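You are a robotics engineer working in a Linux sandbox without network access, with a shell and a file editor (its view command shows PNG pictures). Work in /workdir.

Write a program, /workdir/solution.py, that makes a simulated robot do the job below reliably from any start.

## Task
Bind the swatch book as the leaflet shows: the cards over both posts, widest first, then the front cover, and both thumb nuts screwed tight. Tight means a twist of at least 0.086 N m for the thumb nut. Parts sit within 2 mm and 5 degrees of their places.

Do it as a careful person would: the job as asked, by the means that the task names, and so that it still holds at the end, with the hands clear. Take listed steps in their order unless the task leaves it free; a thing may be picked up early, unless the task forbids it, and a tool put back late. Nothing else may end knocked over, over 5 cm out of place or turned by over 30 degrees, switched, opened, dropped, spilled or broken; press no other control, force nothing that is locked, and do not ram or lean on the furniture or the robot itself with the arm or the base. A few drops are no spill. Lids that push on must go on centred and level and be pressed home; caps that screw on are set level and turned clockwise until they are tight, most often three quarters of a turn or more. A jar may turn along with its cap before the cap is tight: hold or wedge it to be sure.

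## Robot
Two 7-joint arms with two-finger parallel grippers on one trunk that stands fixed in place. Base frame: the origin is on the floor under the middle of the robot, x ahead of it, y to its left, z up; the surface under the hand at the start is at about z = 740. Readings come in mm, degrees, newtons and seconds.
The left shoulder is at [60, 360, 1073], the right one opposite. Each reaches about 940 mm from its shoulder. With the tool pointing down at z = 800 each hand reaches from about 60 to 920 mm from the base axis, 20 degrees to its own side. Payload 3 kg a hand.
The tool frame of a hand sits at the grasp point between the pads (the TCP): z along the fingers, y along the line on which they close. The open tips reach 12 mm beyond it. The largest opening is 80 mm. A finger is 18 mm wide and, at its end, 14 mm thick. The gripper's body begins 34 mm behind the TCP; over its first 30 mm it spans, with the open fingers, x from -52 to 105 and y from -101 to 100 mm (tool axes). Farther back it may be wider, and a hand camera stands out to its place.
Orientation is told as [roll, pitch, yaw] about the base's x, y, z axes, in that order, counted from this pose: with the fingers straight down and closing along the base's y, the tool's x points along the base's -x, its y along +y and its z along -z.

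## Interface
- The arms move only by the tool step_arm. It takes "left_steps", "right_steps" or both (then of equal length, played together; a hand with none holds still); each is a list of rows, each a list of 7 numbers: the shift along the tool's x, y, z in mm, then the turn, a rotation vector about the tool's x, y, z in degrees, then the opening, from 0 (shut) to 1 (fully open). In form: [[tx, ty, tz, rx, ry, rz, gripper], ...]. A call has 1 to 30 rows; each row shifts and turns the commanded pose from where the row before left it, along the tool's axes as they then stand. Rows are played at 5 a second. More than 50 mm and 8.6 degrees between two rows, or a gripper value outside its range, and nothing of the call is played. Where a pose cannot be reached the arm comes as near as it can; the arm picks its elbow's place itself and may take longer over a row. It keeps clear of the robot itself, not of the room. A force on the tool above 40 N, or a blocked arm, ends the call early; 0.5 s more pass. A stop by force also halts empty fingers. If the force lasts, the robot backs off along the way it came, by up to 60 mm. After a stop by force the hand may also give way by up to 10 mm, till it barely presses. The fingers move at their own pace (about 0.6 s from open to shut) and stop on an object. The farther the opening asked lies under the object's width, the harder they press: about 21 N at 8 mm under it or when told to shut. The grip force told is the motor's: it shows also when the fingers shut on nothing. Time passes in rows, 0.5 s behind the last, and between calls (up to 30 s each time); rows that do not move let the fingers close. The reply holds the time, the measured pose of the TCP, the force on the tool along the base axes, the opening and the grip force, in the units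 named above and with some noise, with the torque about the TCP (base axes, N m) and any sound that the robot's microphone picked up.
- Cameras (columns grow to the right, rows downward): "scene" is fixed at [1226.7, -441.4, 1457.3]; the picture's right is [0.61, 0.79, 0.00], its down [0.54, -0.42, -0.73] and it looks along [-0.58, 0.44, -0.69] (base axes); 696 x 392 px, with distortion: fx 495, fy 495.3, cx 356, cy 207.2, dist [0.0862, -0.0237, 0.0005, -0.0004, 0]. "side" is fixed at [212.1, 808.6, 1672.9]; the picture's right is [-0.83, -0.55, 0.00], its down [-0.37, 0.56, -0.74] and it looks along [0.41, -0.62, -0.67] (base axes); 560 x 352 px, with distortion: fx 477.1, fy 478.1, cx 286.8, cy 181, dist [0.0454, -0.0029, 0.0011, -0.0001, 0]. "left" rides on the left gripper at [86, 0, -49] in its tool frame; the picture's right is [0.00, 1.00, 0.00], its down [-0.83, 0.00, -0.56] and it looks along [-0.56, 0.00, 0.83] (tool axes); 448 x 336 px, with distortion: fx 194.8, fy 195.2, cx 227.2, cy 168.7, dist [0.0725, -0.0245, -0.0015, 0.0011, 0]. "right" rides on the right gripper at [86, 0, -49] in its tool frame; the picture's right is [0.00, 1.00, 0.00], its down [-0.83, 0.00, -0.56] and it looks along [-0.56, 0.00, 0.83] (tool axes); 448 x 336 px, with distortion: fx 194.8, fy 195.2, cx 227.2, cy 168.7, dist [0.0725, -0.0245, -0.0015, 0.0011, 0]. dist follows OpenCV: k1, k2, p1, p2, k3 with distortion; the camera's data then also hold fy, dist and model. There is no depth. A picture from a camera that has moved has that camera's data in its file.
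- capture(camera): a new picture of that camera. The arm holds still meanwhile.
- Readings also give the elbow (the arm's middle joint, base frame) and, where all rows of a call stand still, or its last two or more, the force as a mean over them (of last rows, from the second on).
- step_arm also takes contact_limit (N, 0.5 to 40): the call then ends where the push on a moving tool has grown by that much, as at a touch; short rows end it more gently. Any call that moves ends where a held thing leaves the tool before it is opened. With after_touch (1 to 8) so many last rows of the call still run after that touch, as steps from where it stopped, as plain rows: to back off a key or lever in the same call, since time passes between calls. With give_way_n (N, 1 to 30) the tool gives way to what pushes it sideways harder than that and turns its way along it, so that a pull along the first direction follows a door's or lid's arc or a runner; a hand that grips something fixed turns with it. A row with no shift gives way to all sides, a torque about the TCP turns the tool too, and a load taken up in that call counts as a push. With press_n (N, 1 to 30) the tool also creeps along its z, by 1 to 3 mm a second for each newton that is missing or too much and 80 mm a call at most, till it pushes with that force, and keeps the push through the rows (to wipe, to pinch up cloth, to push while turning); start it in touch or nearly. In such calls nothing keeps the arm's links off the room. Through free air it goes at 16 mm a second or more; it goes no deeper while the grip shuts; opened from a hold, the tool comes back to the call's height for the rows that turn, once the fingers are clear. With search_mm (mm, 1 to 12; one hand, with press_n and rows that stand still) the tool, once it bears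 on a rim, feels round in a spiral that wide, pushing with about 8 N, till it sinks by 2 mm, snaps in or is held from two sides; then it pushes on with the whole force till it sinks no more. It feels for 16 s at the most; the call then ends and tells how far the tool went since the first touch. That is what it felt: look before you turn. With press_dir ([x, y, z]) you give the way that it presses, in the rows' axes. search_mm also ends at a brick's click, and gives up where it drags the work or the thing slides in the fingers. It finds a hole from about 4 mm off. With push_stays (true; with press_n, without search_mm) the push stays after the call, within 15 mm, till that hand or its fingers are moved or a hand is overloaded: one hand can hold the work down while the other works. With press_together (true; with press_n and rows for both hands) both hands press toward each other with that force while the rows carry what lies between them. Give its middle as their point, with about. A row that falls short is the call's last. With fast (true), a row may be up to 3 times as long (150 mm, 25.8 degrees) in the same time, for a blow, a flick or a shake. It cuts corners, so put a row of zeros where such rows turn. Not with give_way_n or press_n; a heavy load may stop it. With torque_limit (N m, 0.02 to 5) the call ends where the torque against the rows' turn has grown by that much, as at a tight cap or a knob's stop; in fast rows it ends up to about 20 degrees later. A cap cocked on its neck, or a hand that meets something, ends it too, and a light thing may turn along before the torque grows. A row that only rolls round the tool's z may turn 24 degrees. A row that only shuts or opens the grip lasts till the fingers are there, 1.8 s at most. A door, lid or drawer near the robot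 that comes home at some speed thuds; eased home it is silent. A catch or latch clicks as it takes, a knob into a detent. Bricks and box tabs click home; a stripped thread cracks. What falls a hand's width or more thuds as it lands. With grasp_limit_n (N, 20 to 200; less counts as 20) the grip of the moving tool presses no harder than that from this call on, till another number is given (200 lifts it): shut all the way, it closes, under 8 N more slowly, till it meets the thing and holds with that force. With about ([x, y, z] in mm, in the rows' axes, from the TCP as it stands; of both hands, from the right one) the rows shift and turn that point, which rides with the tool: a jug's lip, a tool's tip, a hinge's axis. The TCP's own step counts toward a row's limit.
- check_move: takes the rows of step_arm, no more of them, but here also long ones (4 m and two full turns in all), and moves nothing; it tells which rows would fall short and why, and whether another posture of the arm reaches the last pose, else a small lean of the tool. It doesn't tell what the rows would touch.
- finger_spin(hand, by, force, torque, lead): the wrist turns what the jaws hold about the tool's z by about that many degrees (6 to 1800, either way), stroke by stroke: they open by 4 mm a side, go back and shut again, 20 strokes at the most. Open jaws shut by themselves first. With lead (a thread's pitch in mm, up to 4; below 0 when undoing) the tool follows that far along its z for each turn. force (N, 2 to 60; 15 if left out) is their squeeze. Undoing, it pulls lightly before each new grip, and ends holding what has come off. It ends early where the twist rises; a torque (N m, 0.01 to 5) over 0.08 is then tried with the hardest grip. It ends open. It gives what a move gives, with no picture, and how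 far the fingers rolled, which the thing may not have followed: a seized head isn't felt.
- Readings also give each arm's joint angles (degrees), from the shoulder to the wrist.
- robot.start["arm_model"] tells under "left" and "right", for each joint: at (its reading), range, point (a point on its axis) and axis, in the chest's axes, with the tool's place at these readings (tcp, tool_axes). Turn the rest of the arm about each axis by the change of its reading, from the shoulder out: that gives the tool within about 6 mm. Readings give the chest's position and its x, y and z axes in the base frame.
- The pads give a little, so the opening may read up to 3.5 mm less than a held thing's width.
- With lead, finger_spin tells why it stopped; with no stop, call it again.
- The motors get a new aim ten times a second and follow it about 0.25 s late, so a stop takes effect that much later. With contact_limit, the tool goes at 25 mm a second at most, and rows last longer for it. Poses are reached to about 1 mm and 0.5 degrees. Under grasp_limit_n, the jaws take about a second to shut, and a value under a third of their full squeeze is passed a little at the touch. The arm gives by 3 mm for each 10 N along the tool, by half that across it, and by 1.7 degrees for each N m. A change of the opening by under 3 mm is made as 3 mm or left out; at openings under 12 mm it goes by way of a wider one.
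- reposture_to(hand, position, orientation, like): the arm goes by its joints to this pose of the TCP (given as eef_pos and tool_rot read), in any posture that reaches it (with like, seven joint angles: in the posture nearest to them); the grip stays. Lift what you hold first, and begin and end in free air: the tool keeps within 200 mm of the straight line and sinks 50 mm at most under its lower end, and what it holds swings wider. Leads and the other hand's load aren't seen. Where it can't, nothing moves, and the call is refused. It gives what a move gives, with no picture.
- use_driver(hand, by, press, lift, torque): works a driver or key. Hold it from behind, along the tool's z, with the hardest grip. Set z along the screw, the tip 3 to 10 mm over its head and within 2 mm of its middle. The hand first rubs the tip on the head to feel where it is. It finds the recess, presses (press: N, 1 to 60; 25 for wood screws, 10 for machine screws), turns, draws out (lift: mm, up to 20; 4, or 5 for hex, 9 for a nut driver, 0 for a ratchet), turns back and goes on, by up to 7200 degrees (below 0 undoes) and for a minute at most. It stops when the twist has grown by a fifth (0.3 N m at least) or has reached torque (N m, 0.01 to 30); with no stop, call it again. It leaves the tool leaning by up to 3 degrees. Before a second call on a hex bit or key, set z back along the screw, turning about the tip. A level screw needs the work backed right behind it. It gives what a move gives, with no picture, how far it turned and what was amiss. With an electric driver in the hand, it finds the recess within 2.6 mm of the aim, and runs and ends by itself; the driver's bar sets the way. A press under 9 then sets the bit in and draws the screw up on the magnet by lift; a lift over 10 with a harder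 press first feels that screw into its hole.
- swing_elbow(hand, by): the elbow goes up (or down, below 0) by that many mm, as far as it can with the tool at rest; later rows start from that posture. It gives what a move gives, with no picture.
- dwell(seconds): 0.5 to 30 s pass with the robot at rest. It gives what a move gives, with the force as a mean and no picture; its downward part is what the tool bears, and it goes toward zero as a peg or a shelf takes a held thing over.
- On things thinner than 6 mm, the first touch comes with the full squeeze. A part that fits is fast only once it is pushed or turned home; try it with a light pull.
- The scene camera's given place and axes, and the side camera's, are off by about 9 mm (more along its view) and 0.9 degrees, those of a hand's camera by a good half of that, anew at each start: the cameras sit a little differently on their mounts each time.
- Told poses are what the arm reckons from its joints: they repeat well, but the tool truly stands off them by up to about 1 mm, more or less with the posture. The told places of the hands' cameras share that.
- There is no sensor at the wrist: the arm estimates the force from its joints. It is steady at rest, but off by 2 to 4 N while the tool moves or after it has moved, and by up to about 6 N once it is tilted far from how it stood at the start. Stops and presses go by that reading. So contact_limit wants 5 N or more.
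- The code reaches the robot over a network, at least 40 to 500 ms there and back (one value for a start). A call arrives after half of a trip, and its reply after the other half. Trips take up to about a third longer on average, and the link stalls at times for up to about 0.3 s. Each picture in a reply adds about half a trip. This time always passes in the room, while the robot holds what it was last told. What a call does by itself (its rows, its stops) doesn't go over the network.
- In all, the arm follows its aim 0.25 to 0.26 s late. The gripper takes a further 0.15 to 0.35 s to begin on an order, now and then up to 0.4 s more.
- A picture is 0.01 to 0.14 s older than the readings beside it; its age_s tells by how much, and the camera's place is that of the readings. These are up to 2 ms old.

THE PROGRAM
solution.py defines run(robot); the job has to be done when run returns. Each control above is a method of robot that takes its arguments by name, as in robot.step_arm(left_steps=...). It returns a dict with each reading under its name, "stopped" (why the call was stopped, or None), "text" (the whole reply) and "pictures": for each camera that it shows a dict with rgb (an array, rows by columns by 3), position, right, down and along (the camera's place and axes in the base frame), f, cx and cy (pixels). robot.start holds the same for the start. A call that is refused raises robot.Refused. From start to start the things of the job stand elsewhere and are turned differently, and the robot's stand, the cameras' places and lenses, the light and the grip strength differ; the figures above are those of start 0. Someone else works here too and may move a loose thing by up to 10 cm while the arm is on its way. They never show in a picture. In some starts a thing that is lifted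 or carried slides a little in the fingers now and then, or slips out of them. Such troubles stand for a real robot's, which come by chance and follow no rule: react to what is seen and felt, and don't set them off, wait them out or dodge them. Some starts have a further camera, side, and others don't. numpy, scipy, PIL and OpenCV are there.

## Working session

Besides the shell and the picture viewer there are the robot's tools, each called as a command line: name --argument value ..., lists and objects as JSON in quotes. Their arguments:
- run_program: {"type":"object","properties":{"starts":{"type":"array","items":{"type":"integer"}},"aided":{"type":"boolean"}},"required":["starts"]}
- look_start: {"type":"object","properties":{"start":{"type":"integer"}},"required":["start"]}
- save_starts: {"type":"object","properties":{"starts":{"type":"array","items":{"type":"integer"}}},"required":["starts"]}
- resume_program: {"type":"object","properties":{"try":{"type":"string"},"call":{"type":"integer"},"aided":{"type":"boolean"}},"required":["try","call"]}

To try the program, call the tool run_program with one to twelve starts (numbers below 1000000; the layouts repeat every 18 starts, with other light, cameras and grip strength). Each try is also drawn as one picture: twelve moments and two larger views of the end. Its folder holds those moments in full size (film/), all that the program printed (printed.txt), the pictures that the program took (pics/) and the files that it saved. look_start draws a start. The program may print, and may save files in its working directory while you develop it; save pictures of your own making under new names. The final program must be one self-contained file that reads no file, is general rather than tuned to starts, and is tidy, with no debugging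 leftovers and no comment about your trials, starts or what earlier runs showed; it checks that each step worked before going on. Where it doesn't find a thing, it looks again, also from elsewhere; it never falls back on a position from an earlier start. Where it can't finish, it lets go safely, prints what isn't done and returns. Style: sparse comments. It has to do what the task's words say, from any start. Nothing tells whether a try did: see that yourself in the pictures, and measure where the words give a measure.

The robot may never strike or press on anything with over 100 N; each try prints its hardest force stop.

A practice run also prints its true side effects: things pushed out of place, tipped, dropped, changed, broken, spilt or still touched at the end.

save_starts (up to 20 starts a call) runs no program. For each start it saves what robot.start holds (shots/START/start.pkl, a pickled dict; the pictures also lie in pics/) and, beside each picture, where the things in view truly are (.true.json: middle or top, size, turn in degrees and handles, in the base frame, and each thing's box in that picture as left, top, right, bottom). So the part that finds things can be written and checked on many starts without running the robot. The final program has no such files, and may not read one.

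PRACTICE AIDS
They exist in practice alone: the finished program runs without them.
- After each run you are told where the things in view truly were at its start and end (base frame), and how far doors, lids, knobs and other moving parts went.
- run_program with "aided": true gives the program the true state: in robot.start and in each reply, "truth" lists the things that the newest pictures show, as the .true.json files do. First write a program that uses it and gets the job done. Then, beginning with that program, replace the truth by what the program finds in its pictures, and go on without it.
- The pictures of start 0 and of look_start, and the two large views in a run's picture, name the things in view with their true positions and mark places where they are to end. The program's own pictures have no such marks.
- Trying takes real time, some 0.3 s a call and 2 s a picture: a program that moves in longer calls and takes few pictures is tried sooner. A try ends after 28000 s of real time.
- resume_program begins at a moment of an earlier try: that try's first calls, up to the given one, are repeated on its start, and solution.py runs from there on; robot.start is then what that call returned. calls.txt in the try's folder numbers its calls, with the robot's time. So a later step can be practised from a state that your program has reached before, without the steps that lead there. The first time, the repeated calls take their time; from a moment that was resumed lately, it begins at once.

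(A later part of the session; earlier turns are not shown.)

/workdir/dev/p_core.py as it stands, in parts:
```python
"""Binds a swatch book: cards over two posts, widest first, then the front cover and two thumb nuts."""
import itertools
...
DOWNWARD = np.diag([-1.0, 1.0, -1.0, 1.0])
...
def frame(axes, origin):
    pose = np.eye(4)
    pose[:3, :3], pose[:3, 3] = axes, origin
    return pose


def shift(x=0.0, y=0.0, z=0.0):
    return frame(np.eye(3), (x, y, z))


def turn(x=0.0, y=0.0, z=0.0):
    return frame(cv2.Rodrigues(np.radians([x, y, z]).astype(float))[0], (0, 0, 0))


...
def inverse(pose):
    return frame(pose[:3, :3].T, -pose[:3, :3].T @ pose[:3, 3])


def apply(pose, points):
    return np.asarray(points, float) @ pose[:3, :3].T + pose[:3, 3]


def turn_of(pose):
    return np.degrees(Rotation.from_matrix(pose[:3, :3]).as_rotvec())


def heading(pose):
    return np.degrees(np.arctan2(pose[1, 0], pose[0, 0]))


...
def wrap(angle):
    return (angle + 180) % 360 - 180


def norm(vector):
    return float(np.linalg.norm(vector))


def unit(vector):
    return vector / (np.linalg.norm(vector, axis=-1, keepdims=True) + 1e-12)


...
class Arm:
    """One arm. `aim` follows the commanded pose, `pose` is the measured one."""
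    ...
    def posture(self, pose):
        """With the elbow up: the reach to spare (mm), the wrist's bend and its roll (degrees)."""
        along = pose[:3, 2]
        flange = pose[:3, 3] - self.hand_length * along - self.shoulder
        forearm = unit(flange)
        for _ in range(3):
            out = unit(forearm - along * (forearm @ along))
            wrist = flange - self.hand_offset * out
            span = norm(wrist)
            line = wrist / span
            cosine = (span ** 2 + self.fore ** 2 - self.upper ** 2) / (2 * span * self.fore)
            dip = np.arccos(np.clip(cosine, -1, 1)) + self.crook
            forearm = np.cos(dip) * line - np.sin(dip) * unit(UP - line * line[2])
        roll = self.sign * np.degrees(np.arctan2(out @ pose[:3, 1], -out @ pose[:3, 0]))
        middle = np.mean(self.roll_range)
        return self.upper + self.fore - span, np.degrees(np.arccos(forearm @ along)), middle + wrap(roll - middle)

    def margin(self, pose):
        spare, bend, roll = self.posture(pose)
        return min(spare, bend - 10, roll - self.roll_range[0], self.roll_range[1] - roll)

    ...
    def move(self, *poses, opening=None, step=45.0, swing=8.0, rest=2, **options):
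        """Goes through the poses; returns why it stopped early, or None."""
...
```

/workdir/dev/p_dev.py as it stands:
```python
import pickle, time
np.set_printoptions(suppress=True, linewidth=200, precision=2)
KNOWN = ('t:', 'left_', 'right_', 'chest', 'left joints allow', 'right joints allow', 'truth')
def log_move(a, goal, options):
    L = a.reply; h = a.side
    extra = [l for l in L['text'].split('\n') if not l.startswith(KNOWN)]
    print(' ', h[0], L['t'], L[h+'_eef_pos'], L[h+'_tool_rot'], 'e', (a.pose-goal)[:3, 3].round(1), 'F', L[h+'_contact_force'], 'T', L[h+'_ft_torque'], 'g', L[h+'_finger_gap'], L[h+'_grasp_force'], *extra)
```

```bash
cd /workdir; head -8 runs/009_start3/printed.txt | sed -E "s/\.0,/,/g" | cut -c1-170
```

```text
15 0 23.2 23.0 [-0.21, -0.06, -0.26, -0.16] [18.9, 18.9, 18.9, 18.9, 18.9] [([760, 47, 774.0], -177, 0), ([740, -5, 761.0], -90, 0)]
15 0 20.3 20.6 [-0.24, 0, -0.16, -0.19] [19, 19, 19, 19, 19.0] [([760, 47, 774.0], 94, 0), ([740, -5, 761.0], -90, 0)]
15 0 20.8 20.4 [-0.03, -0.01, -0.01, -0.24] [19, 19, 19, 19, 19.0] [([760, 47, 774.0], 4, 0), ([740, -5, 761.0], -90, 0)]
19 0 1.4 33.5 [0.08, -0.15, -0.03, -0.19] [19.4, 18.9, 18.9, 18.9, 18.9] [([761, 46, 774.0], -83, 0), ([740, -5, 761.0], -90, 0)]
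19 0 1.9 2.1 [0, -0.04, -0.05, -0.29] [19.4, 19.7, 19.8, 19.8, 19.4] [([760, 47, 774.0], -84, 0), ([740, -5, 761.0], -90, 0)]
18.5 0 3.5 6.5 [-0.05, -0.07, 0, -0.22] [19.4, 19.4, 19.7, 19.4, 19.5] [([760, 46, 774.0], -90, 0), ([740, -6, 761.0], -90, 0)]
18 0 9.6 10.8 [-0.09, 0.04, -0.1, 0.03] [19.4, 19.5, 19.2, 19.5, 19.5] [([760, 46, 774.0], -101, 0), ([740, -6, 761.0], -90, 0)]
18 0 10.0 9.7 [0.17, -0.1, 0.07, -0.05] [19.5, 19.4, 19.2, 19.5, 19.5] [([760, 46, 774.0], -102, 0), ([740, -6, 761.0], -90, 0)]
```

```bash
cd /workdir
cat > dev/p_move.py <<'E'
    def within_reach(self, pose, spare=12.0):
        """The pose, drawn level toward the shoulder as far as needed."""
        inward = unit((self.shoulder - pose[:3, 3]) * [1, 1, 0])
        for _ in range(8):
            pose = shift(*inward * max(0.0, spare - self.posture(pose)[0])) @ pose
        return pose

    def route(self, goal, height):
        """Up to the height, across with the wrist rolling inside its range, and down to the goal."""
        start, end = (shift(z=max(0.0, height - pose[2, 3])) @ pose for pose in (self.aim, goal))
        rolled = self.sign * (self.posture(end)[2] - self.posture(start)[2])
        yaw = rolled + wrap(heading(end) - heading(start) - rolled)
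        lean = turn_of(inverse(turn(z=yaw) @ start) @ end)
        way = end[:3, 3] - start[:3, 3]
        count = max(1, int(np.ceil(max(norm(way) / 40, (abs(yaw) + norm(lean)) / 7.5))))
        across = [self.within_reach(frame((turn(z=yaw * k) @ start @ turn(*lean * k))[:3, :3], start[:3, 3] + way * k), 6)
                  for k in np.arange(1, count) / count]
        return [start, *across, end, goal]

    def travel(self, goal, height, **options):
        return self.move(*self.route(goal, height), **options)

    def park(self):
        home = shift(480, 400 * self.sign, 960) @ DOWNWARD
        if norm((self.aim - home)[:3, 3]) > 20:
            self.travel(home, 850)

E
sed -i 's/np.arctan2(out @ pose\[:3, 1\], -out/np.arctan2(-out @ pose[:3, 1], -out/' dev/p_core.py
cat > dev/p_plan.py <<'E'
LENGTH, THICK, SPAN, INSET = 150.0, 3.0, 52.5, 11.0
def tip_depth(lean): return 12.2*np.cos(np.radians(lean)) + 8.6*abs(np.sin(np.radians(lean)))
def hold(yaw, lean, along, deep):
    return turn(z=yaw) @ shift(along, 0, tip_depth(lean) - deep) @ turn(y=lean) @ DOWNWARD
def over_posts(book, width, height, tip):
    return book @ shift(0, 32 - INSET, height) @ turn(x=tip) @ shift(y=INSET - width / 2)
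def plan(arms, card, width, goal_of, tips=(0, 2, 3.5, 5)):
    best = None
    for arm, yaw, lean, along in itertools.product(arms, (0, 180), (0, 6, 12, 18, 24, 30, 35), (-10, 0, 10, 20, 30, 38)):
        H = hold(yaw, lean, along, 8.5)
        m1 = arm.margin(card @ H)
        if m1 < 4: continue
        for tip in tips:
            m2 = arm.margin(goal_of(tip) @ H)
            if m2 < 4: continue
            cost = 0.1*abs(lean-24) + 0.05*abs(along-20) + 0.8*tip + sum(0.03*max(0, 22-m)**2 for m in (m1, m2))
            if best is None or cost < best[0]: best = (cost, arm, yaw, lean, along, tip, m1, m2)
    return best
E
cat dev/p_core.py dev/p_move.py dev/p_dev.py dev/p_plan.py > /tmp/lib.py; cat > /tmp/c.py <<'E'
import sys; sys.path.insert(0,'/tmp')
from lib import *
class R: start=pickle.load(open('/workdir/shots/0/start.pkl','rb'))
arms=[Arm(R,'left'),Arm(R,'right')]
for a in arms: print(a.posture(a.pose), R.start[a.side+'_joint angles'])
t=time.time()
for bx,by in [(760,-5),(760,95),(760,-55),(710,-105),(710,95),(760,45),(760,-105)]:
    book=shift(bx+30,by,750)@turn(z=-90); o=[]
    for w,dx,dy,yaw in[(58,0,-250,0),(53,-95,250,-90),(48,95,250,-90),(43,0,-340,0),(38,0,-160,0),(32,0,250,-90)]:
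        b=plan(arms,shift(bx+dx,by+dy,757)@turn(z=yaw),w,lambda tip:over_posts(book,w,22,tip))
        o.append('none' if b is None else f'{b[1].side[0]}{b[2]} l{b[3]} o{b[4]} t{b[5]} m{b[6]:.0f},{b[7]:.0f} c{b[0]:.0f}')
    print(bx,by,' | '.join(o))
print(time.time()-t)
E
python3 /tmp/c.py
```

```text
(178.70436848818179, np.float64(60.79854152260848), np.float64(16.950273727206792)) [11.4, 9.5, 5.8, 109.8, -1.1, 60.8, 17.6]
(242.61443809448173, np.float64(49.14944016568001), np.float64(1.8422420369758754)) [1.8, 6.6, 0.0, 124.3, 0.0, 49.1, 1.9]
760 -5 r0 l12 o30 t0 m20,14 c4 | l180 l24 o30 t0 m26,18 c1 | none | r0 l18 o10 t3.5 m24,16 c5 | l180 l35 o38 t0 m19,19 c3 | l180 l35 o38 t0 m43,16 c3
760 95 l180 l30 o38 t0 m20,40 c2 | l180 l24 o20 t0 m30,34 c0 | l0 l0 o-10 t0 m4,21 c13 | none | l180 l24 o20 t0 m18,33 c0 | l180 l24 o20 t0 m40,32 c0
760 -55 r0 l18 o10 t0 m22,23 c1 | r0 l30 o20 t0 m19,35 c1 | none | r0 l18 o10 t0 m23,22 c1 | r0 l12 o20 t0 m23,18 c2 | l180 l35 o38 t5 m41,12 c9
710 -105 r0 l24 o20 t0 m40,32 c0 | r0 l24 o20 t0 m19,32 c0 | l180 l30 o20 t0 m40,22 c1 | r0 l24 o20 t0 m35,32 c0 | r0 l24 o20 t0 m34,33 c0 | r0 l30 o20 t0 m22,35 c1
710 95 l180 l24 o20 t0 m25,31 c0 | l180 l24 o20 t0 m26,32 c0 | l180 l24 o20 t0 m45,32 c0 | r0 l24 o20 t0 m32,17 c1 | l180 l18 o20 t0 m18,31 c1 | l180 l24 o20 t0 m34,33 c0
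760 45 r0 l12 o20 t5 m21,5 c14 | l180 l24 o20 t0 m28,29 c0 | l180 l6 o38 t0 m4,13 c14 | r0 l12 o38 t5 m16,6 c15 | l180 l24 o20 t0 m24,23 c0 | l180 l24 o20 t0 m37,21 c0
760 -105 r0 l18 o10 t0 m24,28 c1 | r0 l24 o20 t0 m18,35 c1 | none | r0 l12 o20 t0 m32,22 c1 | r0 l12 o20 t0 m31,22 c1 | none
2.0073468685150146
```

```bash
cd /workdir; cat > dev/p_plan.py <<'E'
LENGTH, THICK, SPAN, INSET = 150.0, 3.0, 52.5, 11.0
def tip_depth(lean): return 12.2*np.cos(np.radians(lean)) + 8.6*abs(np.sin(np.radians(lean)))
def hold(yaw, lean, along, deep, roll=0):
    return turn(x=roll) @ turn(z=yaw) @ shift(along, 0, tip_depth(lean) - deep) @ turn(y=lean) @ DOWNWARD
def over_posts(book, width, height, tip):
    return book @ shift(0, 32 - INSET, height) @ turn(x=tip) @ shift(y=INSET - width / 2)
def strain(arm, pose):
    m = arm.margin(pose)
    return np.inf if m < 5 else 0.03*max(0, 22-m)**2
def plan(arms, card, width, goal_of, tips=(0, 2, 3.5, 5)):
    best = None
    for arm, yaw, lean, along in itertools.product(arms, (0, 180), (0, 6, 12, 18, 24, 30, 35), (-10, 0, 10, 20, 30, 38)):
        c1, roll = min((strain(arm, card @ hold(yaw, lean, along, 8.5-abs(r)*.4, r)) + abs(r), r) for r in (0, 2.5, -2.5, 4.5, -4.5))
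        if c1 == np.inf: continue
        H = hold(yaw, lean, along, 8.5)
        c2, tip = min((strain(arm, goal_of(t) @ H) + 0.8*t, t) for t in tips)
        cost = 0.1*abs(lean-24) + 0.05*abs(along-20) + c1 + c2
        if cost < np.inf and (best is None or cost < best[0]): best = (cost, arm, yaw, lean, along, tip, arm.margin(card @ hold(yaw, lean, along, 8.5, roll)), arm.margin(goal_of(tip) @ H), roll)
    return best
E
cat dev/p_core.py dev/p_move.py dev/p_dev.py dev/p_plan.py > /tmp/lib.py; sed -i 's/ t{b\[5\]}/ r{b[8]} t{b[5]}/' /tmp/c.py; python3 /tmp/c.py | tail -n +3 | cut -d'|' -f1,3
```

```text
760 -5 r0 l12 o30 r0 t0 m20,14 c4 | l180 l24 o38 r4.5 t0 m15,19 c7 
760 95 l180 l30 o38 r0 t0 m20,40 c2 | l180 l12 o20 r4.5 t0 m17,22 c6 
760 -55 r0 l18 o10 r0 t0 m22,23 c1 | l180 l24 o38 r4.5 t5 m13,14 c13 
710 -105 r0 l24 o20 r0 t0 m40,32 c0 | l180 l30 o20 r0 t0 m40,22 c1 
710 95 l180 l24 o20 r0 t0 m25,31 c0 | l180 l24 o20 r0 t0 m45,32 c0 
760 45 r0 l12 o20 r0 t5 m21,5 c14 | l180 l18 o20 r4.5 t0 m17,23 c6 
760 -105 r0 l18 o10 r0 t0 m24,28 c1 | none 
6.314208984375
```

```bash
cd /workdir; cat dev/p_core.py dev/p_move.py dev/p_dev.py dev/p_plan.py > solution.py; cat > dev/p_truthrun.py <<'E'
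def run(robot):
    data = []
    try: run2(robot, data)
    finally: pickle.dump((robot.start, data), open('data.pkl', 'wb'))
def run2(robot, data):
    arms = L, R = Arm(robot, 'left'), Arm(robot, 'right')
    T = {t['name']: t for t in robot.start['truth']}
    nuts = sorted([t['centre'] for t in robot.start['truth'] if t['name'] == 'thumb nut'], key=lambda c: -c[1])
    def shot(a, tag, name=None):
        r = robot.capture(camera=a.side)
        data.append(dict(tag=tag, name=name, side=a.side, pose=a.pose, gap=a.gap, pic=r['pictures'][a.side], truth=r['truth']))
        T.update({t['name']: t for t in r['truth']})
        got = sorted([t for t in r['truth'] if t['name'] == name], key=lambda t: norm((t['centre']-a.pose[:3, 3])[:2]))
        print('#', len(data)-1, tag, [(t['centre'], t['yaw'], t['tilt'], apply(inverse(a.pose), t['centre']).round(0).tolist()) for t in got[:1]], T['back cover']['centre'], T['back cover']['tilt'])
        return got[0] if got else None
    def use(a): [b.park() for b in arms if b is not a]
    book = shift(*T['back cover']['centre'][:2], 750) @ turn(z=-90)
    for a in arms:
        a.travel(shift(660, 200*a.sign, 960) @ turn(y=15) @ DOWNWARD, 900, opening=0); print('GRIP', a.reply[a.side+'_grasp_force']); a.move(opening=80, rest=4); shot(a, 'survey')
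    for a in arms:
        use(a); s = a.sign
        for p, yaw, lean in [((0, 0, 60), -70, -5), ((0, 0, 100), 0, 0), ((0, 20*s, 75), 80, 25), ((10, 20*s, 48), 90, 25)]:
            a.travel(a.within_reach(shift(*(book[:3, 3]+p)) @ turn(z=yaw*s) @ turn(y=lean) @ DOWNWARD), 820); shot(a, 'calib')
    vacant = []
    def carry(name, w, b, goal):
        _, a, yaw, lean, along, tip, _, _, roll = b
        use(a); print('==', name, a.side, b[2:])
        H = hold(yaw, lean, along, 8.5-abs(roll)*.4, roll)
        for _ in range(3):
            t = T[name]; card = shift(*t['centre'][:2], t['foot_top_z'][1]) @ turn(z=t['yaw'])
            P = card @ H
            if t['foot_top_z'][1] < 756: P = shift(z=5.5) @ P
            a.travel(shift(z=45) @ P, 820, opening=w+18); shot(a, 'pre', name)
            if norm(np.subtract(T[name]['centre'], t['centre'])) > 3: print('MOVED'); continue
            a.move(P, step=15); shot(a, 'at', name)
            if norm(np.subtract(T[name]['centre'], t['centre'])) > 3: print('MOVED'); continue
            break
        a.move(opening=w-6, rest=4); H = inverse(card) @ a.pose
        a.move(shift(z=36) @ P, step=12); shot(a, 'lifted', name); vacant.append(card)
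        Q = goal(tip) @ H
        a.travel(shift(z=12) @ Q, a.aim[2, 3]); t = shot(a, 'over', name)
        if a.gap < w-4: print('LOST'); a.travel(shift(z=60) @ a.aim, 800, opening=80); shot(a, 'lost', name); return False
        e = np.array(t['centre'])-(a.aim @ inverse(H))[:3, 3]; e[2] = 0
        if norm(e) > 1.2: Q = shift(*-e) @ Q
        a.move(Q, step=3, contact_limit=6); shot(a, 'down', name)
        a.move(opening=w+14, rest=4); a.move(shift(z=35) @ Q); shot(a, 'placed', name)
        return True
    for name in sorted([n for n in T if 'card' in n or 'front' in n], key=lambda n: -T[n]['size'][1]):
        for _ in range(3):
            t = T[name]; w = t['size'][1]; card = shift(*t['centre'][:2], t['foot_top_z'][1]) @ turn(z=t['yaw'])
            goal = lambda tip: over_posts(book, w, 23.5, tip)
            b = plan(arms, card, w, goal)
            if b is None:
                goal = lambda tip: vacant[0]; b = plan(arms, card, w, goal, (0,))
                if b: carry(name, w, b, goal)
            elif carry(name, w, b, goal): break
    for i, (nut, s) in enumerate(zip(nuts, (1, -1))):
        post = apply(book, [-SPAN*s, 21, 26])
        a = min(arms, key=lambda a: norm(a.shoulder-post)); use(a)
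        home = np.degrees(np.arctan2(*(post-a.shoulder)[[1, 0]]))
        G = lambda yaw, lean: turn(z=yaw) @ shift(z=tip_depth(lean)-10-3*np.cos(np.radians(lean))) @ turn(y=lean) @ DOWNWARD @ shift(z=-3)
        H = G(home, -16) if i == 0 else G(98*a.sign, 30)
        print('== nut', a.side, a.posture(shift(*post) @ shift(z=8) @ H))
        a.travel(shift(*post) @ shift(z=22) @ H, 820, opening=60); shot(a, 'post')
        for _ in range(3):
            P = shift(*nut[:2], 758) @ H
            a.travel(shift(z=35) @ P, 820, opening=44); t = shot(a, 'npre', 'thumb nut')
            if t and norm(np.subtract(t['centre'], nut)) > 3: print('MOVED'); nut = t['centre']; continue
            break
        a.move(P, step=15); shot(a, 'nat', 'thumb nut'); a.move(opening=15, rest=4); a.move(shift(z=42) @ P, step=12)
        Q = shift(*post) @ shift(z=12) @ H
        a.travel(shift(z=4) @ Q, a.aim[2, 3]); shot(a, 'nover', 'thumb nut')
        if a.gap < 17: print('LOST'); a.travel(shift(z=60) @ a.aim, 800, opening=80); shot(a, 'nlost', 'thumb nut'); continue
        ang = np.random.rand()*6.28; Q = shift(2*np.cos(ang), 2*np.sin(ang)) @ Q
        a.move(shift(z=2) @ Q); a.move(shift(z=-1) @ Q, step=2); shot(a, 'ntouch', 'thumb nut')
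        a.move(rest=3, press_n=5, search_mm=4, press_dir=[float(v) for v in -a.pose[2, :3]]); a.aim = a.pose; shot(a, 'nseat', 'thumb nut')
        top = (a.pose @ inverse(H))[:3, 3]
        a.move(opening=40, rest=3); a.move(shift(z=25) @ a.aim); t = shot(a, 'nset', 'thumb nut')
        top = np.array(t['centre'])+[0, 0, 6]
        S = lambda k, dz=0: shift(*top) @ shift(z=dz) @ G(home+k, -16)
        a.travel(S(45), 815)
        stops = 0
        for k in range(28):
            a.move(opening=16, rest=2)
            s = a.move(*[S(45-j*7.5, -1) for j in range(1, 13)], torque_limit=0.2, rest=0); stops += bool(s)
            a.move(a.aim, a.aim, a.aim, S(0), S(45), opening=32, fast=True, swing=16, rest=0)
            top[2] = max(780, top[2]-0.175)
            if k % 6 == 5: shot(a, 'nturn', 'thumb nut')
        a.move(shift(z=25) @ a.aim, opening=60); shot(a, 'ndone', 'thumb nut')
    use(None)
E
cat dev/p_truthrun.py >> solution.py
```

```text
(no output)
```

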